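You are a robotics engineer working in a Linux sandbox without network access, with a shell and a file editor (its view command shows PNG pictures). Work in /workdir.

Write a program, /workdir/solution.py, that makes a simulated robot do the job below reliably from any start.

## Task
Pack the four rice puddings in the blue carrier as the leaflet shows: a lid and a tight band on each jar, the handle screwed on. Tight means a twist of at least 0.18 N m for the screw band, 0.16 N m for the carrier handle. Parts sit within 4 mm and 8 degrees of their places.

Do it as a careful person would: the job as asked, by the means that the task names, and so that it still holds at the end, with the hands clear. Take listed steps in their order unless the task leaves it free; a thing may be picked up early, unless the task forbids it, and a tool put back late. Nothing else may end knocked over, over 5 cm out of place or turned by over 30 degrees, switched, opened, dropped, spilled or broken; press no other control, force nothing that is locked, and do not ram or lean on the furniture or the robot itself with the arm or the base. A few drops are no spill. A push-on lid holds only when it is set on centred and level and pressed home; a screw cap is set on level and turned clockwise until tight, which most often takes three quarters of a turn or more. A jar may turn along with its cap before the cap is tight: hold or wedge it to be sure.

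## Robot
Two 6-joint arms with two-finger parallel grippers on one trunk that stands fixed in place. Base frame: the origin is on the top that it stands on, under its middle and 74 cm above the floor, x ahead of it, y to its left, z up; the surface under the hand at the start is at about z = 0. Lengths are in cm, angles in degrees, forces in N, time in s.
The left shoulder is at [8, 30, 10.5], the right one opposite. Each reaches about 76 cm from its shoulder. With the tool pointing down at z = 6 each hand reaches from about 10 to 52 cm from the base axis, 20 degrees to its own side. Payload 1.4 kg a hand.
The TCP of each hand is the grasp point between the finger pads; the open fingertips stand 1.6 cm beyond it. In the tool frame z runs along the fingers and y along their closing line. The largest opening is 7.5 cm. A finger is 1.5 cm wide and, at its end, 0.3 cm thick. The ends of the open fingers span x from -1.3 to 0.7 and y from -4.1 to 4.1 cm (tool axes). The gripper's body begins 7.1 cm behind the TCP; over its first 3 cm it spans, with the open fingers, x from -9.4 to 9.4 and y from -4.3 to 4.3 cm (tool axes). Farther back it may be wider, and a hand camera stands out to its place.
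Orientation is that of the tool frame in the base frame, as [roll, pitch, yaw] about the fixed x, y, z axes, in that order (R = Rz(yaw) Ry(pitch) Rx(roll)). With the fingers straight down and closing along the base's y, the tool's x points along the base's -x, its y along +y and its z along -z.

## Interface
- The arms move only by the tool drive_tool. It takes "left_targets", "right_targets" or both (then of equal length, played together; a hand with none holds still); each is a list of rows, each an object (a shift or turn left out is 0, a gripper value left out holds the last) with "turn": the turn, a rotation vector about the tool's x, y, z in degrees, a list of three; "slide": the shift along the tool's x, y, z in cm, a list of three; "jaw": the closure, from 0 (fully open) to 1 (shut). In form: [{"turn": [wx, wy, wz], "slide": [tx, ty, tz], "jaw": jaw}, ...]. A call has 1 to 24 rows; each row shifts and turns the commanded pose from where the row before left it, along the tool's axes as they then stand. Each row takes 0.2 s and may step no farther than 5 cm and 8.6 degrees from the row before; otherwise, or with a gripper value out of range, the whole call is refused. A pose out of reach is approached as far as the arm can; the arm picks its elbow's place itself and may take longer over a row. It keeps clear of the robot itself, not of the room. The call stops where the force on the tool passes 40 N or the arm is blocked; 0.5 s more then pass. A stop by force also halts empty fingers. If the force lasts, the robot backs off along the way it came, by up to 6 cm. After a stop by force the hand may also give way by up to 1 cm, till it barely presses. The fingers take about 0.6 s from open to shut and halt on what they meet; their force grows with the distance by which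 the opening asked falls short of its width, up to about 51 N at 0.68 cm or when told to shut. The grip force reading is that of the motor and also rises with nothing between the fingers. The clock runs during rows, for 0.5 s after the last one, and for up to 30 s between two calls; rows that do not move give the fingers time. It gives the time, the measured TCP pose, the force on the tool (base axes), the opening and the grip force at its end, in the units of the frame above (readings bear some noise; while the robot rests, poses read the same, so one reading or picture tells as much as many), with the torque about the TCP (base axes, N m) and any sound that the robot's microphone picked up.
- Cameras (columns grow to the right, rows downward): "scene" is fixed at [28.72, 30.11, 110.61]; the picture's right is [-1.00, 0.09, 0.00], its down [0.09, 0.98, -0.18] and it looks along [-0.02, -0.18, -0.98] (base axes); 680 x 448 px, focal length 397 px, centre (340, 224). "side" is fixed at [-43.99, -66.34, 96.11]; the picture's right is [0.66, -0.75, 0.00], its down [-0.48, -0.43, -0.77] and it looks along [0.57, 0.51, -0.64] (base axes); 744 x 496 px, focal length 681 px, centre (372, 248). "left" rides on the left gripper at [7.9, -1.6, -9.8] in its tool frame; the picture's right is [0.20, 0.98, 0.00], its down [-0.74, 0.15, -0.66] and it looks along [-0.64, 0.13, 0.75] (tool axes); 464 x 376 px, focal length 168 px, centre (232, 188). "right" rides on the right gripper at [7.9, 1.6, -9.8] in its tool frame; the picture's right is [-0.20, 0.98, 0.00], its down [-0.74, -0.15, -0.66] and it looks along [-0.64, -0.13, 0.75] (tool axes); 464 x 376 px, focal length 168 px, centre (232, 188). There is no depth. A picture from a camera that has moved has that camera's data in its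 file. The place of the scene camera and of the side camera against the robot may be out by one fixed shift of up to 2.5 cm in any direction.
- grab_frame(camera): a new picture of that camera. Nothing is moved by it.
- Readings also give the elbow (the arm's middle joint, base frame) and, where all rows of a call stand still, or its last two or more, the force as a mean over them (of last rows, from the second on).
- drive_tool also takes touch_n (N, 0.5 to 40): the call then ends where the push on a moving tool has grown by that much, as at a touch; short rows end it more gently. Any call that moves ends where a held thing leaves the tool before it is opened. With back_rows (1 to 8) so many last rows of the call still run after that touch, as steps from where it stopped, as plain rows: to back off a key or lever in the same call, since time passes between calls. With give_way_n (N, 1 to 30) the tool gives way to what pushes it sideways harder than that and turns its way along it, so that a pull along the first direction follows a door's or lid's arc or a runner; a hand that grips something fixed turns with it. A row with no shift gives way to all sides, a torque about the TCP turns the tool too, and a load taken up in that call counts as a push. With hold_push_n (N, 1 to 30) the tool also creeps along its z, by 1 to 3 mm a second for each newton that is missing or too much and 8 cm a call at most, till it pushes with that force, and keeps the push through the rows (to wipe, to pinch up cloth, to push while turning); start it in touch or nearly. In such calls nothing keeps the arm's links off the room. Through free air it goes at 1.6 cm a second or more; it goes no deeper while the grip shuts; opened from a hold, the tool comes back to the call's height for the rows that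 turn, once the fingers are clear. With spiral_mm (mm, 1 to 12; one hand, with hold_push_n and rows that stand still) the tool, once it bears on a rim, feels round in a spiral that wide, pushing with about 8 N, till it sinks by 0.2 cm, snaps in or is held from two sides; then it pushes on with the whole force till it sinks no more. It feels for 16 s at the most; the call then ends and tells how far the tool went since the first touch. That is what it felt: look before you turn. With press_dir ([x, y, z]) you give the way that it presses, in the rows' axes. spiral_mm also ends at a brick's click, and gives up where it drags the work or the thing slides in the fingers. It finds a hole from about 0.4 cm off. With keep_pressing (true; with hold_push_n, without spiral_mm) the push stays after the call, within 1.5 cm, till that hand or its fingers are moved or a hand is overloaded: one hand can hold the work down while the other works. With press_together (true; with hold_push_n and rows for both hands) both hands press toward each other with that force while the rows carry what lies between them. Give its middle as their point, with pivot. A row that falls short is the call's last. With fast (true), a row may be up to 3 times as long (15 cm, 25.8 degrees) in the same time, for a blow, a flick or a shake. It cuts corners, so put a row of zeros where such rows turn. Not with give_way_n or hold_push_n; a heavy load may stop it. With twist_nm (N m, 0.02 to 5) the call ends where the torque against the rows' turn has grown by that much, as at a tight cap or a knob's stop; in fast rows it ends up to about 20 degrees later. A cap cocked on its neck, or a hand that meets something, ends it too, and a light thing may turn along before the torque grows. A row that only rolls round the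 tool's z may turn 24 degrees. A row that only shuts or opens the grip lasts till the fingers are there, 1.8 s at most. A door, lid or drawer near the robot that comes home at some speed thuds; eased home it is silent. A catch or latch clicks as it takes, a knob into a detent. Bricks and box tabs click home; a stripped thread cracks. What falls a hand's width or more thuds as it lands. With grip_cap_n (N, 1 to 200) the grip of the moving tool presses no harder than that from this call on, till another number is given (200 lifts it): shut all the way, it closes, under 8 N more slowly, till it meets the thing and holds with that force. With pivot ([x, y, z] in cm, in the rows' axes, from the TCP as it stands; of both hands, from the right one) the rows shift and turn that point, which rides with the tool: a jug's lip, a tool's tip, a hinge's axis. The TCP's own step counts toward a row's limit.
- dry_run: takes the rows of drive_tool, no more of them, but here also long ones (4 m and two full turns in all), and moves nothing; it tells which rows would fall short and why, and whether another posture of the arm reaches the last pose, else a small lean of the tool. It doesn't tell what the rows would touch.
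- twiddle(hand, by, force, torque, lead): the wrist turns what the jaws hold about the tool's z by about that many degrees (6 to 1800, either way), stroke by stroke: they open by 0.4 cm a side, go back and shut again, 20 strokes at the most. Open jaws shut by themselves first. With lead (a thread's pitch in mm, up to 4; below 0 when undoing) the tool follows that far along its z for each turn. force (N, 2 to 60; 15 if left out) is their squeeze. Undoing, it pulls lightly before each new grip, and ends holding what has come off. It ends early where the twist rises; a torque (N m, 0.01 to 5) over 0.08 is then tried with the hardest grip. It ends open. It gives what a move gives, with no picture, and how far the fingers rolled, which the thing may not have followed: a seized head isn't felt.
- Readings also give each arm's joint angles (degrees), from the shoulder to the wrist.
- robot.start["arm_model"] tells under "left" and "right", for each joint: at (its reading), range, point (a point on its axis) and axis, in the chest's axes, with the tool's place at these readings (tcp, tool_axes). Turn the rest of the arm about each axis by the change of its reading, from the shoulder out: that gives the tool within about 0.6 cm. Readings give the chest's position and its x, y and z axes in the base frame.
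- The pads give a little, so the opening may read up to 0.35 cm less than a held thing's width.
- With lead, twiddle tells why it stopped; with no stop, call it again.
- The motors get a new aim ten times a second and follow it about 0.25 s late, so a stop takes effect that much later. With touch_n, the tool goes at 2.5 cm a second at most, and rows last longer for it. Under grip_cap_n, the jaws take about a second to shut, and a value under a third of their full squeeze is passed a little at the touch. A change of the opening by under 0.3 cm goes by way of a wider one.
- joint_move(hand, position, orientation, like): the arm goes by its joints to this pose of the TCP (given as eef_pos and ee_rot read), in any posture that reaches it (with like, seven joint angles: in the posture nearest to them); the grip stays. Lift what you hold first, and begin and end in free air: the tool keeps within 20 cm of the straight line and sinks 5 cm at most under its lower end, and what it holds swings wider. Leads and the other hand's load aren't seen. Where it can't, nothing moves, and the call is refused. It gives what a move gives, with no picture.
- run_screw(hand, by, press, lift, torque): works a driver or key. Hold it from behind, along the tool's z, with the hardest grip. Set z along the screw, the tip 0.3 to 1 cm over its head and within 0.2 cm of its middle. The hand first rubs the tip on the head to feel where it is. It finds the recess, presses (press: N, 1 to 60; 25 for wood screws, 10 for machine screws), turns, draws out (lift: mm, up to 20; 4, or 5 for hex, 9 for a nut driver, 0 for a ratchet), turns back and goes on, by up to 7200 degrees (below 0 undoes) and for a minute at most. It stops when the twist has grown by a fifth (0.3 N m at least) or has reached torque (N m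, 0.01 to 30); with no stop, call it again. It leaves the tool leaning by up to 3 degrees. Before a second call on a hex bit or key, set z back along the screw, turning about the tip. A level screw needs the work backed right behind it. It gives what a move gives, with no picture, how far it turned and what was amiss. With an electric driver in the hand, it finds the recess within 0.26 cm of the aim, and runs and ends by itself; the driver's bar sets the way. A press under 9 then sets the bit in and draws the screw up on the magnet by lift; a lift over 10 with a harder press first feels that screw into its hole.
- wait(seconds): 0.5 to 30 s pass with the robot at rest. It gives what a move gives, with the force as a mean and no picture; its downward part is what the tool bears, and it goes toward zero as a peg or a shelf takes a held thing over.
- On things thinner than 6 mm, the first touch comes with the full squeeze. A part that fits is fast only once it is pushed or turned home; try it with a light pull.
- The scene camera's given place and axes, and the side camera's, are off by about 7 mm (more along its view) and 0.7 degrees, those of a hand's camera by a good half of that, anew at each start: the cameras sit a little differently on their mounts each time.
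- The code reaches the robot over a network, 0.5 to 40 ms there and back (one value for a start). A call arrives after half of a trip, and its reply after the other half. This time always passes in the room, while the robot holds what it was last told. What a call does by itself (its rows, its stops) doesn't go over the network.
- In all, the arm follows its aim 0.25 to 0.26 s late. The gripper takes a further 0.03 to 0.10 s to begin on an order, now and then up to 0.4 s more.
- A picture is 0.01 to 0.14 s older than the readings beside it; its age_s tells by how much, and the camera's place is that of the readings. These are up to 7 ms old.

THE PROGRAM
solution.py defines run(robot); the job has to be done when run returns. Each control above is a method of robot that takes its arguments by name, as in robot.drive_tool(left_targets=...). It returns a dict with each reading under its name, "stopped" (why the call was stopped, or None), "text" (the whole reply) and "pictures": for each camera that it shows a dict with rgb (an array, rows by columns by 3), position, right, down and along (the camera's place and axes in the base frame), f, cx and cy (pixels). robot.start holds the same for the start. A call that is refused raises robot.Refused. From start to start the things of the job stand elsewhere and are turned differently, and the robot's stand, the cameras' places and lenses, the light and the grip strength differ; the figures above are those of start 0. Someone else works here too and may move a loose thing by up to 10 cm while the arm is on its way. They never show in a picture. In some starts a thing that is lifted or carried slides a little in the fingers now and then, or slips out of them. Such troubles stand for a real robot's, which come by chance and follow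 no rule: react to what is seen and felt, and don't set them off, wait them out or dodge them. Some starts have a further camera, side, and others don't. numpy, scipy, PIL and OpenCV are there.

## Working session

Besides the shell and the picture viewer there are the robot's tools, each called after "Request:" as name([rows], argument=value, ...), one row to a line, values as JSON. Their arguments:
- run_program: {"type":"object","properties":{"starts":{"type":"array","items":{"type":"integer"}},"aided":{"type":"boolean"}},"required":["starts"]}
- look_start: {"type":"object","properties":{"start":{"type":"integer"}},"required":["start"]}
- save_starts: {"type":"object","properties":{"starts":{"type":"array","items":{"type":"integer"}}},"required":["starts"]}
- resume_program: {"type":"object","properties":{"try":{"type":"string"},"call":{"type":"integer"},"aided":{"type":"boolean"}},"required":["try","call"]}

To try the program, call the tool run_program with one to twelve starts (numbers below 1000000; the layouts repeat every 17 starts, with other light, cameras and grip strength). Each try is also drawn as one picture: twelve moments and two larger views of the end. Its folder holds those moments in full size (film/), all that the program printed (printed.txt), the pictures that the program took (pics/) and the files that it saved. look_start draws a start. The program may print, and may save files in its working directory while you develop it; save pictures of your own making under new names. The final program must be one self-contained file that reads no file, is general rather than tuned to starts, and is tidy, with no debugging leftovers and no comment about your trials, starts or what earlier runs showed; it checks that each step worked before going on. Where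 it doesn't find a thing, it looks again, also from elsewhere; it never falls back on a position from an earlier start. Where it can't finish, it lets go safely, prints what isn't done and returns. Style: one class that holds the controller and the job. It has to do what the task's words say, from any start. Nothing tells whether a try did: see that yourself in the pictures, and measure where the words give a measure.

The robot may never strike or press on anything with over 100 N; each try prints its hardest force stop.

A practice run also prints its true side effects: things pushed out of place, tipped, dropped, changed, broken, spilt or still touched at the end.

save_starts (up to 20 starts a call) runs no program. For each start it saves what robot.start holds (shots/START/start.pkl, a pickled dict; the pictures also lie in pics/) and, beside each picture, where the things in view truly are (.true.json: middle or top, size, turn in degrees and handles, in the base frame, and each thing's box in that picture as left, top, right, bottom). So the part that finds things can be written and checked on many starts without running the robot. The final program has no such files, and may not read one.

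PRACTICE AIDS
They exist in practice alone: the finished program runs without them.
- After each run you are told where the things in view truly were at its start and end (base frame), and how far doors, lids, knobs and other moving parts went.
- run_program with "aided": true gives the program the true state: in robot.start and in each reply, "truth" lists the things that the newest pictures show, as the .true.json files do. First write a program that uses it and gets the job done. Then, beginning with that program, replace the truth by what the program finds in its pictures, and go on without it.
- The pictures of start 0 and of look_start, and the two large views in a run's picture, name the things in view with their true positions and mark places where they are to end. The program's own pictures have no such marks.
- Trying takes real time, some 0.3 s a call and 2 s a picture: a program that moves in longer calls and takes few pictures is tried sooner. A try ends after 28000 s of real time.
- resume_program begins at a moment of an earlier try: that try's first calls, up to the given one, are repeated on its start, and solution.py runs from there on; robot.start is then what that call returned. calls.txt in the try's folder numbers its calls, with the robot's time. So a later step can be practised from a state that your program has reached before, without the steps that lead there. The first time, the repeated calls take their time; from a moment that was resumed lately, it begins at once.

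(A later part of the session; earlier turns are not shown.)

```bash
cd /workdir && wc -l src/*.py tail.py && cat mk.sh
```

```text
  179 src/a_kin.py
   54 src/b_view.py
  119 src/c_fit.py
  122 src/d_kinds.py
  111 src/e_cal.py
  157 src/f_find.py
  211 src/g_plan.py
  447 src/h_job.py
   94 tail.py
 1494 total
#!/bin/bash
cd /workdir; if [ "$1" = final ]; then cat src/*.py > solution.py; else cat src/*.py tail.py > solution.py; fi; python -m py_compile solution.py
```

```bash
cd /workdir && cat src/a_kin.py src/b_view.py src/c_fit.py
```

```text
"""Packs four rice puddings into the carrier: jars, then lids, then screw bands, then the handle.

The hand cameras survey the table, and the carrier's edges serve as the pattern by which each arm
is calibrated. Every part is then measured before it is gripped, in the fingers, and once it is set.
Lengths are in cm, poses are 4 x 4 matrices, and most helpers take whole stacks of them.
"""
from types import SimpleNamespace as Record

import cv2
import numpy as np
from numpy.linalg import inv, norm
from scipy.ndimage import binary_opening, distance_transform_edt, map_coordinates
from scipy.spatial.transform import Rotation

DEG = np.pi / 180
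X, Y, Z = np.eye(3)


# ---------------------------------------------------------------------------------------- poses

def shift(offset):
    offset = np.asarray(offset, float)
    pose = np.broadcast_to(np.eye(4), offset.shape[:-1] + (4, 4)).copy()
    pose[..., :3, 3] = offset
    return pose


def spin(vector):
    """The pose that turns by a rotation vector."""
    vector = np.array(vector, float)
    pose = shift(0 * vector)
    if vector.size:
        pose[..., :3, :3] = Rotation.from_rotvec(vector.reshape(-1, 3)).as_matrix().reshape(vector.shape + (3,))
    return pose


def about(axis, angle):
    return spin(np.multiply.outer(angle, axis))


def along(axis, length):
    return shift(np.multiply.outer(length, axis))


def place(pose):
    return pose[..., :3, 3]


def turn_of(pose):
    return Rotation.from_matrix(pose[..., :3, :3].reshape(-1, 3, 3)).as_rotvec().reshape(pose.shape[:-2] + (3,))


def step_of(pose):
    """A pose as six numbers: its shift and its rotation vector."""
    return np.concatenate([place(pose), turn_of(pose)], -1)


def pose_of(step):
    return shift(step[..., :3]) @ spin(step[..., 3:])


def carry(pose, points):
    return points @ np.swapaxes(pose[..., :3, :3], -1, -2) + pose[..., None, :3, 3]


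def tilt_of(pose):
    return np.arccos(np.clip(pose[..., 2, 2], -1, 1))


def yaw_of(pose):
    return np.arctan2(pose[..., 1, 0], pose[..., 0, 0])


def unit(vector):
    return vector / (norm(vector, axis=-1, keepdims=True) + 1e-12)


def grid(*axes):
    return np.stack(np.meshgrid(*axes, indexing='ij'), -1).reshape(-1, len(axes)).astype(float)


# ----------------------------------------------------------------------------------------- arms

JOINT_AXES = np.array([Z, Y, Y, Y, Z, X])
JOINT_PLACES = np.array([[0, 0, 0], [2, 0, 0], [0, 0, 26.4], [24.5, 0, 6], [7.4, 0, 0], [0, 0, 0]])
WRIST_TO_TOOL = shift([16.63, 0, -4.4]) @ about(Y, 90 * DEG)
JOINT_LOW = np.array([-140, -85, -66, -85, -85, -115]) * DEG
JOINT_HIGH = np.array([140, 115, 82, 85, 85, 115]) * DEG
LINK_MASSES = np.array([0, 1.2, 0.9, 0.45, 0.4, 0.6])
LINK_CENTRES = np.array([[0, 0, 0], [0, 0, 13], [12, 0, 5], [4, 0, 2], [3, 0, 0], [8, 0, 0]])

# An arm's errors: its base, its joints' zeros, its camera's mount, sag per N m, and play.
BASE, ZEROS, MOUNT, SAG, PLAY = range(5)
ERROR_UNITS = np.array([[1] * 3 + [DEG] * 3, [DEG] * 6, [1] * 3 + [DEG] * 3, [DEG] * 6, [DEG] * 6])
USUAL_ERRORS = ERROR_UNITS * [[0] * 6, [0] * 6, [0] * 6, [0, .07, .1, .4, .2, 0], [-.12, 0, 0, 0, -.05, -.07]]
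ERROR_SPREAD = ERROR_UNITS * [[1, 1, .4, .5, .5, .01], [.6, .6, .6, 3, 2, 3], [.25, .25, .45, .3, .3, .3],
                              [.001, .03, .04, .15, .1, .001], [.04, .02, .02, .02, .04, .04]]


def link_frames(joints):
    """The frames of the six links and of the tool, seen from the arm's base."""
    links = shift(JOINT_PLACES) @ spin(joints[..., None] * JOINT_AXES)
    frames = [links[..., 0, :, :]]
    for i in range(1, 6):
        frames.append(frames[-1] @ links[..., i, :, :])
    return np.stack(frames + [frames[-1] @ WRIST_TO_TOOL], -3)


def tool_frame(joints):
    return link_frames(joints)[..., 6, :, :]


def solve_joints(tool):
    """Inverse of tool_frame. A pose out of reach gives an elbow beyond its limit."""
    wrist = tool @ inv(WRIST_TO_TOOL)
    x, y, z = np.moveaxis(place(wrist), -1, 0)
    swing = np.arctan2(y, x)
    local = about(Z, -swing) @ wrist
    pitch = np.arctan2(-local[..., 2, 0], local[..., 0, 0])
    out, up = np.hypot(x, y) - 2 - 7.4 * np.cos(pitch), z + 7.4 * np.sin(pitch)
    upper, fore = 26.4, np.hypot(24.5, 6)
    bend = np.arccos(np.clip((out ** 2 + up ** 2 - upper ** 2 - fore ** 2) / (2 * upper * fore), -1, 1))
    shoulder = np.arctan2(out, up) - np.arctan2(fore * np.sin(bend), upper + fore * np.cos(bend))
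    elbow = bend - np.arctan2(24.5, 6)
    return np.stack([swing, shoulder, elbow, pitch - shoulder - elbow, np.arcsin(np.clip(local[..., 1, 0], -1, 1)),
                     np.arctan2(-local[..., 1, 2], local[..., 1, 1])], -1)


def joint_errors(errors, joints, play=0.0):
    """How far the true joints lie from the motors' readings."""
    frames = link_frames(joints)[..., :6, :, :]
    centres = carry(frames, LINK_CENTRES[:, None])[..., 0, :]
    outer = np.triu(np.ones((6, 6))) * LINK_MASSES
    moments = outer @ centres - outer.sum(1)[:, None] * place(frames)
    axes = (frames[..., :3, :3] @ JOINT_AXES[..., None])[..., 0]
    torques = (np.cross(moments, -0.0981 * Z) * axes).sum(-1)
    return errors[ZEROS] + errors[SAG] * torques + errors[PLAY] * play


def true_tool(arm, joints, play=0.0, errors=None):
    """Where the tool truly is at these motor readings."""
    errors = arm.errors if errors is None else errors
    return arm.base @ pose_of(errors[BASE]) @ tool_frame(joints + joint_errors(errors, joints, play))


def motor_joints(arm, tool):
    """The motor readings that truly put the tool at this pose."""
    joints = solve_joints(inv(arm.base @ pose_of(arm.errors[BASE])) @ tool)
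    return joints - joint_errors(arm.errors, joints - arm.errors[ZEROS])


def joint_room(joints):
    """The angle left to the nearest joint limit."""
    return np.minimum(joints - JOINT_LOW, JOINT_HIGH - joints).min(-1)


# Balls (x, y, z, radius) that cover the arm. A finger's y is counted from its pad.
FINGER_BALLS = np.array([(x, r, z, r) for z, r, xs in [
    (1.42, .18, (-.62, 0, .52)), (.7, .25, (-1.3, -.4, .45)), (-.2, .35, (-2, -.8, .35)),
    (-1.5, .55, (-2.8, -1.3, .15)), (-3, .85, (-3.8, -2, -.15)), (-5.2, 1.75, (-7.2, -4.1, -1))] for x in xs])
PALM_BALLS = np.array([(x, y, -7.9, 1.4) for x in (-8, -5.3, -2.7, 0) for y in (-3, 0, 3)]
                      + [(-4.4, 0, z, 3.2) for z in (-11, -15, -19)]
                      + [(2, 0, -12, 1.6), (5, 0, -12, 1.6), (8.5, -1.7, -10.5, 2.2), (8.5, 1.7, -10.5, 2.2)])
LINK_BALLS = [(4, [(0, 0, 5.5, 3.2), (0, 0, 8, 3.4)]), (3, [(0, 0, 0, 4), (3, 0, 5, 4)]),
              (2, [(0, 0, 0, 5), (6, 0, 6, 4), (12, 0, 6, 3.5), (18, 0, 6, 3.5)]),
              (1, [(0, 0, 7, 4), (0, 0, 13, 4), (0, 0, 19, 4)])]


def hand_balls(gap):
    finger = FINGER_BALLS + [0, gap / 2, 0, 0]
    return np.vstack([finger, finger * [1, -1, 1, 1], PALM_BALLS])


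def arm_balls(arm, joints, gap):
    """The centres and radii of the balls that cover the hand and the links."""
    frames = arm.base @ pose_of(arm.errors[BASE]) @ link_frames(joints + joint_errors(arm.errors, joints))
    groups = [(6, hand_balls(gap))] + [(link, np.array(balls)) for link, balls in LINK_BALLS]
    centres = [carry(frames[..., link, :, :], balls[:, :3]) for link, balls in groups]
    return np.concatenate(centres, -2), np.concatenate([balls[:, 3] for _, balls in groups])


# ---------------------------------------------------------------------------------------- views

FINGER_CORNERS = np.array([(.7, 0, 1.6), (-.8, 0, 1.6), (.7, .3, 1.6), (-.8, .3, 1.6), (-9, 0, -5.2), (-9, 0, -7),
                           (.7, 0, -7), (.7, 2.7, -5), (.7, 2.7, -7)])
PALM_CORNERS = np.vstack([grid((-9, 1), (-4.4, 4.4), (-6.8, -9.5)), grid((-4.4,), (-3, 3), (-15,))])


def project(view, points):
    """The pixels of points given in the table's frame."""
    local = (points - place(view.eye)) @ view.eye[:3, :3]
    return view.focal * local[..., :2] / np.maximum(local[..., 2:], 0.2) + view.centre


def sample(image, pixels, mode=cv2.INTER_LINEAR):
    """An image's values at a two-dimensional array of pixels."""
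    return cv2.remap(image, pixels.astype(np.float32), None, mode).astype(np.float32)


def fill_hull(mask, pixels, value, grow=0):
    hull = cv2.convexHull(np.clip(pixels, -3000, 3000).round().astype(np.int32))
    cv2.fillConvexPoly(mask, hull, value)
    cv2.polylines(mask, [hull], True, value, 2 * grow + 1)


def open_pixels(view):
    """A mask of what the camera's own hand doesn't hide."""
    mask = np.zeros(view.image.shape[:2], np.uint8)
    mask[3:-3, 3:-3] = 1
    finger = FINGER_CORNERS + view.gap / 2 * Y
    for corners in (finger, finger * [1, -1, 1], PALM_CORNERS):
        fill_hull(mask, project(view, carry(view.tool, corners)), 0, grow=3)
    return mask


def sees(view, points, mask=None):
    mask = view.open if mask is None else mask
    column, row = np.moveaxis(project(view, points).round().astype(int), -1, 0)
    return mask[row.clip(0, mask.shape[0] - 1), column.clip(0, mask.shape[1] - 1)] > 0


def tint(colours, white=(0, 0)):
    """Red and blue against green, as logarithms: both are zero for white, whatever the brightness."""
    red, green, blue = np.moveaxis(np.log(colours + np.float32(6)), -1, 0)
    return red - green - white[0], blue - green - white[1]


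def white_of(views):
    """A camera's colour cast. All else in the room is warmer than white, but for a few small things."""
    colours = np.vstack([view.image[view.open > 0][::20] for view in views])
    red, blue = tint(colours[(colours.min(1) > 90) & (colours.max(1) < 245)])
    coolest = np.argsort(red - blue)[len(red) // 20:len(red) // 7]
    return np.median([red[coolest], blue[coolest]], axis=1)


def silhouette(piece, eye):
    """A piece's outline as a loop of rays from the eye, and the outward normal of each link."""
    rays = piece.corners - eye
    ahead = unit(np.clip(0, rays.min(0), rays.max(0)))
    across = unit(np.cross(ahead, [.48, .6, .64]))
    flat = rays @ np.c_[across, np.cross(ahead, across)] / np.maximum(rays @ ahead, 1e-3)[:, None]
    order = cv2.convexHull(flat.astype(np.float32), returnPoints=False).ravel()
    rays = rays[np.r_[order, order[0]]]
    return rays, unit(np.cross(rays[1:], rays[:-1]))


def contour(view, kind, pose):
    """Points on a thing's edges in its own frame, a pixel's length across each, and the piece it is of."""
    eye = place(inv(pose) @ view.eye)
    outlines = [silhouette(piece, eye) for piece in kind.pieces]
    found = []
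    for index, (piece, (loop, normals)) in enumerate(zip(kind.pieces, outlines)):
        run = np.r_[0, np.cumsum(norm(np.diff(unit(loop), axis=0), axis=1))] * view.focal
        marks = np.arange(0.5, run[-1], max(2.0, run[-1] / 150))
        rays = np.stack([np.interp(marks, run, column) for column in loop.T], -1)
        across = normals[np.searchsorted(run, marks) - 1] * norm(rays, axis=1, keepdims=True) / view.focal
        keep = np.full(len(rays), eye[2] > piece.facing)
        for other in piece.behind:
            keep &= (unit(rays) @ outlines[other][1].T).max(1) * view.focal > 0.5
        for other in piece.within:
            keep &= (unit(rays) @ outlines[other][1].T).max(1) * view.focal < -2
        found.append((rays[keep] + eye, across[keep], np.full(keep.sum(), index)))
    return [np.concatenate(column) for column in zip(*found)]


def middle_of(thing):
    return place(thing.pose @ along(Z, thing.kind.height / 2))


def sight_of(view, kind, hiders=(), offset=np.eye(4)):
    """A view of a kind of thing, with a mask of where neither the hand nor any of the hiders is."""
    mask = view.open.copy()
    for thing in hiders:
        for part in thing.kind.pieces:
            fill_hull(mask, project(view, carry(thing.pose, part.corners)), 0, grow=1)
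    return Record(view=view, kind=kind, mask=mask, offset=offset)


def match_edges(sight, pose, reach):
    """For each edge point in sight: how far off the likeliest edge of the picture lies, and how good it is."""
    view, kind = sight.view, sight.kind
    points, across, owner = contour(view, kind, pose @ sight.offset)
    points, across = carry(sight.offset, points), across @ sight.offset[:3, :3].T
    seen = sees(view, carry(pose, points), sight.mask)
    if seen.sum() < 8:
        return None
    points, across, owner = points[seen], across[seen], owner[seen]
    span = np.ceil(2 * reach) + 2.5
    offsets = np.arange(-span, span + .1, .5)
    colours = sample(view.image, project(view, carry(pose, points[:, None] + offsets[:, None] * across[:, None])),
                     cv2.INTER_CUBIC)
    slope = norm(colours[:, 6:-2] - colours[:, 2:-6], axis=2)
    before, peak, after = slope[:, :-2], slope[:, 1:-1], slope[:, 2:]
    tone = kind.tone(*tint(colours, view.arm.white))
    inside, outside = tone[:, 1:-9], tone[:, 9:-1]
    inner, outer = np.array([piece.sides for piece in kind.pieces])[owner].T[..., None]
    contrast = peak / (kind.faint * (colours[:, 5:-5].mean(2) + 40))
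    quality = (((peak >= before) & (peak > after)) * contrast ** 2 / (1 + contrast ** 2)
               * (1 - abs(inner) * abs(inside - (inner > 0))) * (1 - abs(outer) * abs(outside - (outer > 0))))
    offsets = offsets[5:-5] + .25 * (before - after) / np.minimum(before - 2 * peak + after, -1e-3)
    best = np.arange(len(points)), (quality * np.exp(-.5 * (offsets / reach) ** 2)).argmax(1)
    pull = across / (across ** 2).sum(1, keepdims=True)
    return Record(offsets=offsets[best].clip(-span, span), quality=quality[best], profile=quality, share=seen.mean(),
                  slopes=np.c_[pull, np.cross(points, pull)])


DICE = np.random.default_rng(0).normal(size=(1500, 6)) * np.linspace(0, 1, 1500)[:, None] ** .25


def likeliest_step(slopes, profile, stiffness, reach):
    """Tries many steps of a pose at once, and gives the one that puts most of its points on edges."""
    profile = cv2.blur(cv2.dilate(profile.astype(np.float32), np.ones((1, 4))), (4, 1), anchor=(1, 0))
    profile[:, [0, -1]] = profile.mean()
    steps = DICE @ np.linalg.cholesky(inv(slopes.T @ slopes / len(slopes) / (.7 * reach) ** 2 + stiffness)).T
    rows = np.arange(0, len(slopes), 1 + len(slopes) // 300)
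    columns = (2 * steps @ slopes[rows].T + profile.shape[1] / 2).clip(0, profile.shape[1] - 1).astype(int)
    return steps[np.argsort(profile[rows, columns].sum(1))[-1]]


def fit_pose(sights, pose, spread, reaches, prior=None, pivot=None):
    """Moves a thing's pose till its edges lie on those in the pictures.

    The spread says how far (cm, degrees) it may lie from the prior, in the table's axes or at a
    pivot's; the reaches say how far edges are sought in each round. The score, from 0 to 1, is the
    share of edges that were found.
    """
    prior = pose if prior is None else prior
    local = inv(shift(place(prior)) if pivot is None else pivot) @ prior
    turn = local[:3, :3]
    scaled = np.block([[turn, np.cross(place(local), turn.T).T], [0 * turn, turn]]) / (spread * ERROR_UNITS[BASE])[:, None]
    stiffness = scaled.T @ scaled
    fit = Record(pose=pose, score=0.0, scores=np.zeros(0), count=0, share=0.0, certainty=0 * stiffness)
    for reach in reaches:
        matches = [m for m in (match_edges(sight, fit.pose, reach) for sight in sights) if m]
        if not matches:
            fit.score = 0.0
            break
        slopes, offsets, quality, profile = (np.concatenate([getattr(m, name) for m in matches])
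                                             for name in ('slopes', 'offsets', 'quality', 'profile'))
        if reach > 3:
            fit.pose = fit.pose @ pose_of(likeliest_step(slopes, profile, stiffness, reach))
            continue
        away, step = step_of(inv(prior) @ fit.pose), np.zeros(6)
        for scale in (reach, .7 * reach, .5 * reach, .4 * reach):
            weights = quality / (1 + ((offsets - slopes @ step) / scale) ** 2) ** 2 / (4 * max(1.0, scale ** 2))
            fit.certainty = slopes.T * weights @ slopes
            step = np.linalg.solve(fit.certainty + stiffness, slopes.T @ (weights * offsets) - stiffness @ away)
        fit.pose = fit.pose @ pose_of(step)
        hits = [m.quality * np.exp(-.5 * ((m.offsets - m.slopes @ step) / .8) ** 2) for m in matches]
        fit.score, fit.scores = np.concatenate(hits).mean(), np.array([hit.mean() for hit in hits])
        fit.count, fit.share = len(quality), max(m.share for m in matches)
    return fit
```

```bash
cd /workdir && cat src/d_kinds.py src/e_cal.py src/f_find.py
```

```text
# --------------------------------------------------------------------------------------- things

def piece(corners, sides, behind=(), within=(), facing=-np.inf):
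    """The hull of some corners as a piece of a thing.

    Its sides say how surely the thing's colour is (+) or isn't (-) inside and outside its outline.
    The outline counts only where it is not behind, and is within, the pieces with these numbers,
    and for an eye that is higher than facing.
    """
    return Record(corners=corners, sides=sides, behind=behind, within=within, facing=facing)


def rings(*levels, square=0.0):
    """Corners on circles given as (height, radius), or on squares with corners of that radius."""
    angles = (np.arange(32) + .5) * np.pi / 16
    circle = np.c_[np.cos(angles), np.sin(angles), 0 * angles]
    return np.vstack([radius * circle + square * np.sign(circle) + height * Z for height, radius in levels])


def ramp(value, low, high):
    return np.clip((value - low) / (high - low), 0, 1)


def blue_tone(red, blue):
    return ramp(blue - red, .08, .25) * ramp(blue, .02, .1)


def cream_tone(red, blue):
    return ramp(blue, -.07, -.12) * ramp(blue, -.33, -.25) * ramp(red, -.03, .02) * ramp(red, .23, .17)


def mint_tone(red, blue):
    return ramp(red, -.04, -.12) * ramp(blue, .13, .07)


def brown_tone(red, blue):
    return ramp(red + .8 * blue, 0, .1) * ramp(red, .15, .28) * ramp(red + 2.5 * blue, .05, -.15)


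def grey_tone(red, blue):
    return ramp(blue, -.3, -.2) * ramp(red, -.11, -.04) * ramp(red, .23, .15)


def board_tone(red, blue):
    return ramp(red, .06, .1) * ramp(red, .29, .22) * ramp(blue, -.15, -.22)


def grip(height, lean, width, cost=0.0, pad=(.25, 0, 1.6)):
    """A way to hold a thing: this point of the pads lies on its axis, and the tool leans from that axis."""
    return Record(pose=along(Z, height) @ about(Y, (180 - lean) * DEG) @ shift(np.negative(pad)),
                  lean=lean, width=width, cost=cost + min(((lean - 20) / 20) ** 2, 2))


# Each kind has: tone and faint (its colour, and the contrast of its edges), pieces (its shape for
# the eye), solids (half length, half width, corner radius, bottom, top: its shape for the hand),
# grips and yaws (how it can be held), opening and squeeze (the jaws' gap and force), rise (the way
# out for the fingers), seats (its places on the carrier) and entry (the height at which it meets one).
DECK = 2.7
POCKETS = grid((-4.6, 4.6), (-4.6, 4.6), (1,))
ANY_YAW = np.arange(0, 360, 15) * DEG
CARRIER = Record(
    name='carrier', tone=blue_tone, faint=.06, height=DECK,
    pieces=[piece(grid((-9.46, 9.46), (-9.46, 9.46), (0, DECK)), (1, -1)),
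            piece(grid((-9.46, 9.46), (-9.46, 9.46), (DECK,)), (1, 1), within=[0]),
            *[piece(pocket + grid((-2.7, 2.7), (-2.7, 2.7), (DECK - 1,)), (1, 1)) for pocket in POCKETS]],
    solids=[(9.5, 9.5, 0, 0, DECK), (0, 0, .5, 0, 4)])
BOARD = Record(
    name='board', tone=board_tone, faint=.04, height=1.0, count=2,
    pieces=[piece(grid((-14, 14), (-13, 13), (1,)), (.7, -.3))],
    solids=[(14, 13, 0, -1, .8)])
JAR = Record(
    name='jar', tone=cream_tone, faint=.04, height=6.6, count=4, base=CARRIER,
    pieces=[piece(np.vstack([rings((0, .85), (.4, 1.25), (4.5, 1.25), square=1.35), rings((5.3, 2.2))]),
                  (.7, -.3)),
            piece(rings((5.3, 2.2), (6.6, 2.2)), (0, 0), behind=[0]),
            piece(rings((5.3, 2.2), (6.6, 2.2)), (0, 0), within=[0], facing=5.3),
            piece(rings((6.6, 1.9)), (0, 0), facing=6.6),
            piece(rings((5.3, 1.83)), (0, 0), within=[3], facing=6.6),
            piece(rings((4.5, 1.25), square=1.35), (0, 0), behind=[1], within=[0], facing=4.5)],
    solids=[(1.35, 1.35, 1.25, 0, 4.8), (0, 0, 2.2, 4, 6.6)],
    grips=[grip(2.3 + abs(lean) / 100, lean, 5.2) for lean in (-50, -45, -40, -30, -20, -10, 0, 10, 20, 28, 36, 45, 55)],
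    yaws=np.arange(4) * 90 * DEG, opening=7.4, squeeze=45, rise=5.5, seats=POCKETS, entry=1.7, pitch=0, travel=0)
LID = Record(
    name='lid', tone=mint_tone, faint=.05, height=2.2, count=4, base=JAR,
    pieces=[piece(rings((.75, 2.25), (.92, 2.25), (1, 2.15)), (.8, -.8), behind=[1]),
            piece(rings((1, .69), (2.1, .64), (2.2, .52)), (.8, 0))],
    solids=[(0, 0, 2.25, 0, 1), (0, 0, .65, 0, 2.2)],
    grips=[grip(1.25 + abs(lean) / 130, lean, 1.3) for lean in (0, 10, 18, 26, 34)], yaws=ANY_YAW,
    opening=3.4, squeeze=20, rise=3.5, seats=POCKETS + 6 * Z, entry=.6, pitch=0, travel=0)
BAND = Record(
    name='band', tone=grey_tone, faint=.08, height=1.6, count=4, base=LID,
    pieces=[piece(rings((0, 2.69), (1.45, 2.62), (1.6, 2.55)), (.3, -.2)),
            piece(rings((1.6, 2.55)), (.7, 0), within=[0]),
            piece(rings((1.6, 1.62)), (0, .7))],
    solids=[(0, 0, 2.65, 0, 1.6)],
    grips=[grip(.35 + abs(lean) / 130, lean, 5.25) for lean in (0, 10, 18, 26, 34)], yaws=ANY_YAW,
    opening=7.0, squeeze=30, rise=4.0, seats=POCKETS + 5.7 * Z, entry=.9, pitch=.33, travel=.42)
HANDLE = Record(
    name='handle', tone=brown_tone, faint=.08, height=12.2, count=1, base=CARRIER,
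    pieces=[piece(rings((0, 1.38), (1.6, 1.38), (2.05, .95)), (.7, -.4), behind=[1, 2]),
            piece(rings((2.05, .95), (8.9, .95)), (.7, -.4), behind=[0, 2]),
            piece(rings((8.9, .95), (10.1, 1.78), (11.45, 1.78), (12.2, 1.05)), (.7, -.4), behind=[1])],
    solids=[(0, 0, 1.4, 0, 2), (0, 0, 1, 0, 10), (0, 0, 1.8, 9.4, 12.2)],
    grips=[grip(10.85, lean, 3.6, pad=(-.2, 0, .5)) for lean in (5, 15, 24, 32, 40, 48)]
    + [grip(height, lean, 2.0, 1, (-.2, 0, .75)) for height in (6.6, 7.7) for lean in (58, 65, 72, 80, 105)],
    yaws=ANY_YAW, opening=5.6, squeeze=40, rise=4.0, seats=DECK * Z[None], entry=.8, pitch=.15, travel=.5)
PARTS = JAR, LID, BAND, HANDLE


def is_part(thing):
    return any(thing.kind is kind for kind in PARTS)


def shown_kind(thing):
    """A thing's kind, less what a pocket hides of it."""
    if thing.seat is None:
        return thing.kind
    floor = [-np.inf, -np.inf, DECK - thing.kind.seats[0, 2]]
    pieces = [Record(**{**vars(each), 'corners': np.maximum(each.corners, floor)}) for each in thing.kind.pieces]
    return Record(**{**vars(thing.kind), 'pieces': pieces})


# ---------------------------------------------------------------------------------- calibration

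def aim_view(view):
    """Gives a view the pose that its arm's calibration tells."""
    arm = view.arm
    view.tool = true_tool(arm, view.joints, view.play)
    view.eye = view.tool @ arm.mount @ pose_of(arm.errors[MOUNT])


def plane(low, high, cell, height):
    xs, ys = np.arange(low[0], high[0], cell), np.arange(low[1], high[1], cell)
    return grid(xs, ys, (height,)).reshape(len(xs), len(ys), 3)


def best_rectangle(votes, points, half, turns):
    """The place and turn of the rectangle that has most of the votes inside it and fewest around it."""
    cell = points[1, 0, 0] - points[0, 0, 0]
    reach = np.ceil((norm(half) + 3) / cell) * cell
    around = plane((-reach, -reach), (reach + cell / 2, reach + cell / 2), cell, 0)
    best = []
    for turn in turns:
        outside = (abs(carry(about(Z, -turn), around))[..., :2] - half).max(-1)
        stencil = np.where(outside < 0, 1.0, -1.0 * (outside < 2)) / (outside < 0).sum()
        score = cv2.filter2D(votes.astype(np.float32), -1, stencil, borderType=cv2.BORDER_CONSTANT)
        best.append((score.max(), shift(points.reshape(-1, 3)[score.argmax()] * [1, 1, 0]) @ about(Z, turn)))
    return max(best, key=lambda found: found[0])


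def spot_carrier(views, low=(0, -50), high=(70, 50)):
    points = plane(low, high, .5, 2)
    seen = [sees(view, points) for view in views]
    votes = sum(s * blue_tone(*tint(sample(v.image, project(v, points)), v.arm.white)) for v, s in zip(views, seen))
    return best_rectangle((votes + .05) / (sum(seen) + .1 * len(views)), points, (9.8, 9.8), np.arange(0, 90, 5) * DEG)[1]


def solve_errors(arms, views, carrier):
    """Finds the arms' errors and the carrier's pose that explain where each view saw the carrier."""
    spread = np.r_[5, 5, 10 * DEG, np.tile(ERROR_SPREAD.ravel(), len(arms))]
    slack = np.diag((ERROR_UNITS[BASE] * [.04, .04, .04, .08, .08, .08]) ** 2)
    groups = [[view for view in views if view.arm is arm] for arm in arms]
    views = sum(groups, [])
    whiten = np.array([inv(np.linalg.cholesky(inv(view.certainty) / 4 + slack)) for view in views])
    sightings = np.array([view.carrier for view in views])

    def unpack(guess):
        values = guess * spread
        moved = shift([values[0], values[1], 0]) @ carrier @ about(Z, values[2])
        return moved, USUAL_ERRORS + values[3:].reshape(len(arms), 5, 6)

    def misfit(guess):
        moved, errors = unpack(guess)
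        eyes = [true_tool(arm, np.array([v.joints for v in group]), np.array([v.play for v in group]), own)
                @ arm.mount @ pose_of(own[MOUNT]) for arm, group, own in zip(arms, groups, errors) if group]
        return (whiten @ step_of(inv(moved) @ np.concatenate(eyes) @ sightings)[..., None])[..., 0]

    guess, weights = np.zeros(len(spread)), np.full(len(views), 1e-2)
    for scale in (30, 15, 8, 5, 4, 4, 4):
        now = misfit(guess)
        slopes = np.stack([(misfit(guess + 1e-4 * e) - now).ravel() / 1e-4 for e in np.eye(len(guess))], 1)
        weighted = slopes.T * weights.repeat(6)
        guess -= np.linalg.solve(weighted @ slopes + np.eye(len(guess)), weighted @ now.ravel() + guess)
        misses = norm(misfit(guess), axis=1)
        weights = 1 / (1 + (misses / scale) ** 2) ** 2 * (4 / scale) ** 2
    moved, errors = unpack(guess)
    for arm, own in zip(arms, errors):
        arm.errors = own
    for view, miss in zip(views, misses):
        view.miss = miss
    return moved


def calibrate(arms, views, carrier):
    """Calibrates the arms on the carrier's edges, and gives the carrier's pose."""
    for reaches in ((8, 6, 5, 4, 3, 3, 2, 1.2, 1), (4, 3, 2, 1.2, 1), (2, 1.2, 1)):
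        for view in views:
            view.miss = np.inf
            if sees(view, carry(carrier, CARRIER.pieces[1].corners * [.7, .7, 1])).sum() < 3:
                continue
            guess = spot_carrier([view], place(carrier) - 20, place(carrier) + 20) if reaches[0] > 4 else carrier
            fit = fit_pose([sight_of(view, CARRIER)], guess, (3, 3, 3, 5, 5, 8), reaches)
            if fit.score > .42 and fit.share > .5:
                view.carrier, view.certainty, view.miss = inv(view.eye) @ fit.pose, fit.certainty, 0.0
            view.score = fit.score
        usable = [view for view in views if view.miss == 0]
        if usable:
            carrier = solve_errors(arms, usable, carrier)
        for view in views:
            aim_view(view)
    return carrier


def carrier_postures(view, carrier, dice):
    """Ten safe postures, as unlike as can be, in which the camera of this view sees the whole carrier."""
    arm, marks = view.arm, carry(carrier, grid((-10.5, 0, 10.5), (-10.5, 0, 10.5), (3,)))
    joints = dice.uniform([-80, -30, -50, 25, -45, -110], [15, 50, 45, 82, 45, 110], (16000, 6)) * DEG * arm.mirror
    tools = np.concatenate([true_tool(arm, batch) for batch in np.split(joints, 8)])
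    seen = carry(view.tool @ inv(tools), marks)
    joints = joints[(sees(view, seen).sum(1) >= 8) & (norm(seen[:, 4] - place(view.eye), axis=1) < 38) & (tools[:, 2, 2] < -.6)]
    centres, radii = arm_balls(arm, joints, 7.5)
    x, y, z = np.moveaxis(centres, -1, 0)
    safe = (((z - radii)[:, :-3].min(1) > 15.5) & ((x + radii - .5 * z).max(1) < marks[:, 0].max())
            & ((abs(y) + radii).max(1) < 48) & ((np.hypot(x, y) - radii).min(1) > 10)
            & ((norm(centres[..., :2] - arm.base[:2, 3], axis=2) - radii)[:, :-9].min(1) > 12))
    for centre, radius in zip(*arm_balls(arm.other, arm.other.joints, 7.5)):
        safe &= (norm(centres - centre, axis=2) - radii).min(1) > radius + 6
    joints, chosen = joints[safe][:300], [arm.joints]
    for _ in range(min(10, len(joints))):
        chosen.append(joints[norm((joints[:, None] - chosen) * [1, 1, 1, 1, 1, .7], axis=2).min(1).argmax()])
    return sorted(chosen[1:], key=lambda posture: posture[5])


# ---------------------------------------------------------------------------- finding the things

TABLE_LOW, TABLE_HIGH, CELL = (4, -68), (64, 72), .3
CLUTTER_CELL = 1.5
ROBOT_FEET = np.array([(6, 30), (6, -30), (0, 0)])


def table_votes(views, height, measure, steepness=1):
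    """The mean over all views of what they show on a level plane; steep views may count more."""
    points = plane(TABLE_LOW, TABLE_HIGH, CELL, height).astype(np.float32)
    total, weights = 0, .3 ** steepness
    for view in views:
        rays, pixels = place(view.eye).astype(np.float32) - points, project(view, points)
        weight = sample(view.open, pixels) * (25 * rays[..., 2] / np.einsum('ijk,ijk->ij', rays, rays)) ** steepness
        total, weights = total + weight * measure(view, sample(view.image, pixels)), weights + weight
    return total / weights


def tone_votes(views, height, tone):
    return table_votes(views, height, lambda view, colours: tone(*tint(colours, view.arm.white)))


def edge_directions(view, colours):
    """Edges as complex numbers of twice their angle, so that dark-to-light and light-to-dark agree."""
    shade = np.log(colours + 20)
    doubled = ((cv2.Sobel(shade, -1, 0, 1) + 1j * cv2.Sobel(shade, -1, 1, 0)) ** 2).sum(2)
    return doubled / (abs(doubled) + .5)


def ring_votes(views, height, radii):
    edges = table_votes(views, height, edge_directions, steepness=3)
    around = plane((-3.3, -3.3), (3.4, 3.4), CELL, 0) @ [1, 1j, 0]
    stencil = np.exp(2j * np.angle(around)) * sum(np.exp(-.5 * ((abs(around) - r) / .2) ** 2) for r in radii)
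    return (cv2.filter2D(edges.real, -1, stencil.real) + cv2.filter2D(edges.imag, -1, stencil.imag)) / abs(stencil).sum()


def blobs(votes, radius):
    near, far = (cv2.GaussianBlur(votes, (0, 0), share * radius / CELL) for share in (.4, 1.6))
    return near - far


def peaks(votes, count, apart=3.0):
    points = plane(TABLE_LOW, TABLE_HIGH, CELL, 0)
    highest = votes == cv2.dilate(votes, np.ones((2 * int(apart / CELL) + 1,) * 2))
    return points[highest][np.argsort(-votes[highest])[:count]]


def board_edge(spot, things):
    """How far a spot lies outside the nearest board, and the way that leads off that board."""
    edges = [(np.inf, X)]
    for board in (thing for thing in things if thing.kind is BOARD):
        local = place(inv(board.pose) @ shift(spot))[:2]
        side = (abs(local) - (14, 13)).argmax()
        edges.append(((abs(local) - (14, 13)).max(), np.sign(local[side]) * board.pose[:3, side]))
    return min(edges, key=lambda edge: edge[0])


def rests(kind, spot, things):
    """The ways in which a thing may stand with its middle over a spot: on the table, a board or its edge."""
    outside, way = board_edge(spot, things)
    poses = [shift(spot)] * int(outside > .5) + [shift(spot + Z)] * int(outside < 2)
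    for tilt in np.array([13, 23]) * DEG if -1 < outside < 5 else ():
        poses.append(shift(spot + np.sin(tilt) * (2.4 * Z - kind.height / 2 * way)) @ about(np.cross(Z, way), tilt))
    return [pose @ about(Z, yaw * DEG) for pose in poses for yaw in ((0, 30, 60) if kind is JAR else (0,))]


def guesses(views, kind, things):
    """Lists of poses, one list for each place where a thing of this kind may be."""
    if kind is BOARD:
        votes, points = tone_votes(views, 1, board_tone)[::2, ::2], plane(TABLE_LOW, TABLE_HIGH, CELL, 0)[::2, ::2]
        for _ in range(3):
            pose = best_rectangle(votes, points, (14, 13), np.arange(0, 180, 3) * DEG)[1]
            votes = votes * (abs(carry(inv(pose), points)).max(-1) > 14)
            yield [pose, pose @ about(Z, 90 * DEG)]
    elif kind is JAR:
        rims = np.max([ring_votes(views, height, (1.9, 2.2, 2.7)) for height in (5.2, 6.2)], 0)
        for spot in peaks(blobs(tone_votes(views, 3.5, cream_tone), 3) + .5 * blobs(rims, 1.5), 10):
            yield rests(kind, spot, things)
    elif kind is LID:
        for spot in peaks(blobs(tone_votes(views, 1.5, mint_tone), 2.2), 8):
            yield rests(kind, spot, things) + [shift(spot + Z) @ about(X, 3 * DEG)]
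    elif kind is BAND:
        for spot in peaks(np.max([ring_votes(views, height, (1.6, 2.65)) for height in (1.6, 2.1, 2.6)], 0), 10):
            yield rests(kind, spot, things) + [shift(spot + Z) @ about(X, 3 * DEG)]
    else:
        low, middle, high = (tone_votes(views, height, brown_tone) for height in (2, 7, 11))
        for spot in peaks(np.minimum(blobs(high, 1.8), blobs(middle, 1.8)), 3):
            yield rests(kind, spot, things)
        points, low = plane(TABLE_LOW, TABLE_HIGH, CELL, 0), low - .5 * middle
        for _ in range(4):
            pose = best_rectangle(low, points, (6, 1.3), np.arange(0, 180, 8) * DEG)[1]
            low = low * (norm(points - place(pose), axis=-1) > 4)
            yield [pose @ along(Z, 1.9) @ about(Y, way * 87 * DEG) @ along(Z, slide - 6.1)
                   for way in (1, -1) for slide in (-1.5, 0, 1.5)]


def in_front(view, spot, things):
    """The parts that are nearer to the eye than a spot."""
    eye = place(view.eye)
    return [thing for thing in things if is_part(thing)
            and 0 < (middle_of(thing) - eye) @ unit(spot - eye) < norm(spot - eye) - 1.2]


def best_views(views, spot, count=8):
    clear = [view for view in views if sees(view, spot + grid((-1.5, 1.5), (-1.5, 1.5), (0,))).all()]
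    return sorted(clear, key=lambda view: norm(place(view.eye) - spot))[:count]


def leeway(pose):
    """How far a fit may take a thing from a guess: what stands level stays so."""
    return (2, 2, .08, .3, .3, 30) if tilt_of(pose) < 2 * DEG else (2, 2, .5, 12, 12, 30)


def refit(sights, pose, spread):
    """Fits a thing whose pose is roughly known. A jar's turn shows only faintly, so several are tried."""
    turns = np.array([0, -15, 15, -30, 30, 45] if sights and sights[0].kind is JAR else [0]) * DEG
    return max((fit_pose(sights, turned, spread, (5, 3, 2, 1.2, 1, 1)) for turned in pose @ about(Z, turns)),
               key=lambda fit: fit.score)


def find_all(views, kind, things):
    """All things of a kind that the views show, the surest first."""
    found = []
    for poses in guesses(views, kind, things):
        spot = place(poses[0] @ along(Z, kind.height / 2))
        sights = [sight_of(view, kind, in_front(view, spot, things)) for view in best_views(views, spot)]
        fits = []
        for pose in poses:
            rough = fit_pose(sights[:5], pose, leeway(pose), (7, 4, 2, 1.5))
            fits.append((rough.score, rough.pose, pose))
        fits = [fit_pose(sights, rough, leeway(pose), (3.5, 2, 1.2, 1, 1), prior=pose)
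                for _, rough, pose in sorted(fits, key=lambda fit: -fit[0])[:3]]
        fit = max(fits, key=lambda f: f.score + .05 * (tilt_of(f.pose) < .4 * DEG))
        if kind is JAR and fit.score > .5:
            fit = refit(sights, fit.pose, leeway(fit.pose))
        if len(fit.scores) > 1 and norm(ROBOT_FEET - place(fit.pose)[:2], axis=1).min() > 7:
            found.append(Record(kind=kind, pose=fit.pose, score=fit.score))
    return sorted(found, key=lambda thing: -thing.score)


def clutter_distances(views, things):
    """A grid of distances to whatever else stands around the work: all that is never seen as wood or wall."""
    shape = np.ceil(np.r_[np.subtract(TABLE_HIGH, TABLE_LOW), 30] / CLUTTER_CELL).astype(int)
    points = CLUTTER_CELL * (np.moveaxis(np.indices(shape), 0, -1) + .5) + np.r_[TABLE_LOW, 0]
    seen = empty = 0
    for view in views:
        red, blue = tint(cv2.blur(view.image, (3, 3)), view.arm.white)
        seen, empty = seen + sees(view, points), empty + sees(view, points, view.open * (blue < -.11) * (red < -.85 * blue))
    known = [carry(thing.pose, 1.4 * thing.kind.pieces[0].corners if thing.kind is not BOARD
                   else thing.kind.pieces[0].corners)[:, :2] for thing in things]
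    work = np.zeros(shape[:2], np.uint8)
    fill_hull(work, ((np.vstack(known + [ROBOT_FEET * [1, 1.3]]) - TABLE_LOW) / CLUTTER_CELL - .5)[:, ::-1], 1, grow=1)
    solid = binary_opening((seen >= 3) & (empty < .08 * seen) & (work == 0)[..., None], np.ones((2, 2, 1)))
    solid[0, 0, 0] = True
    return CLUTTER_CELL * (distance_transform_edt(~solid) - .5)
```

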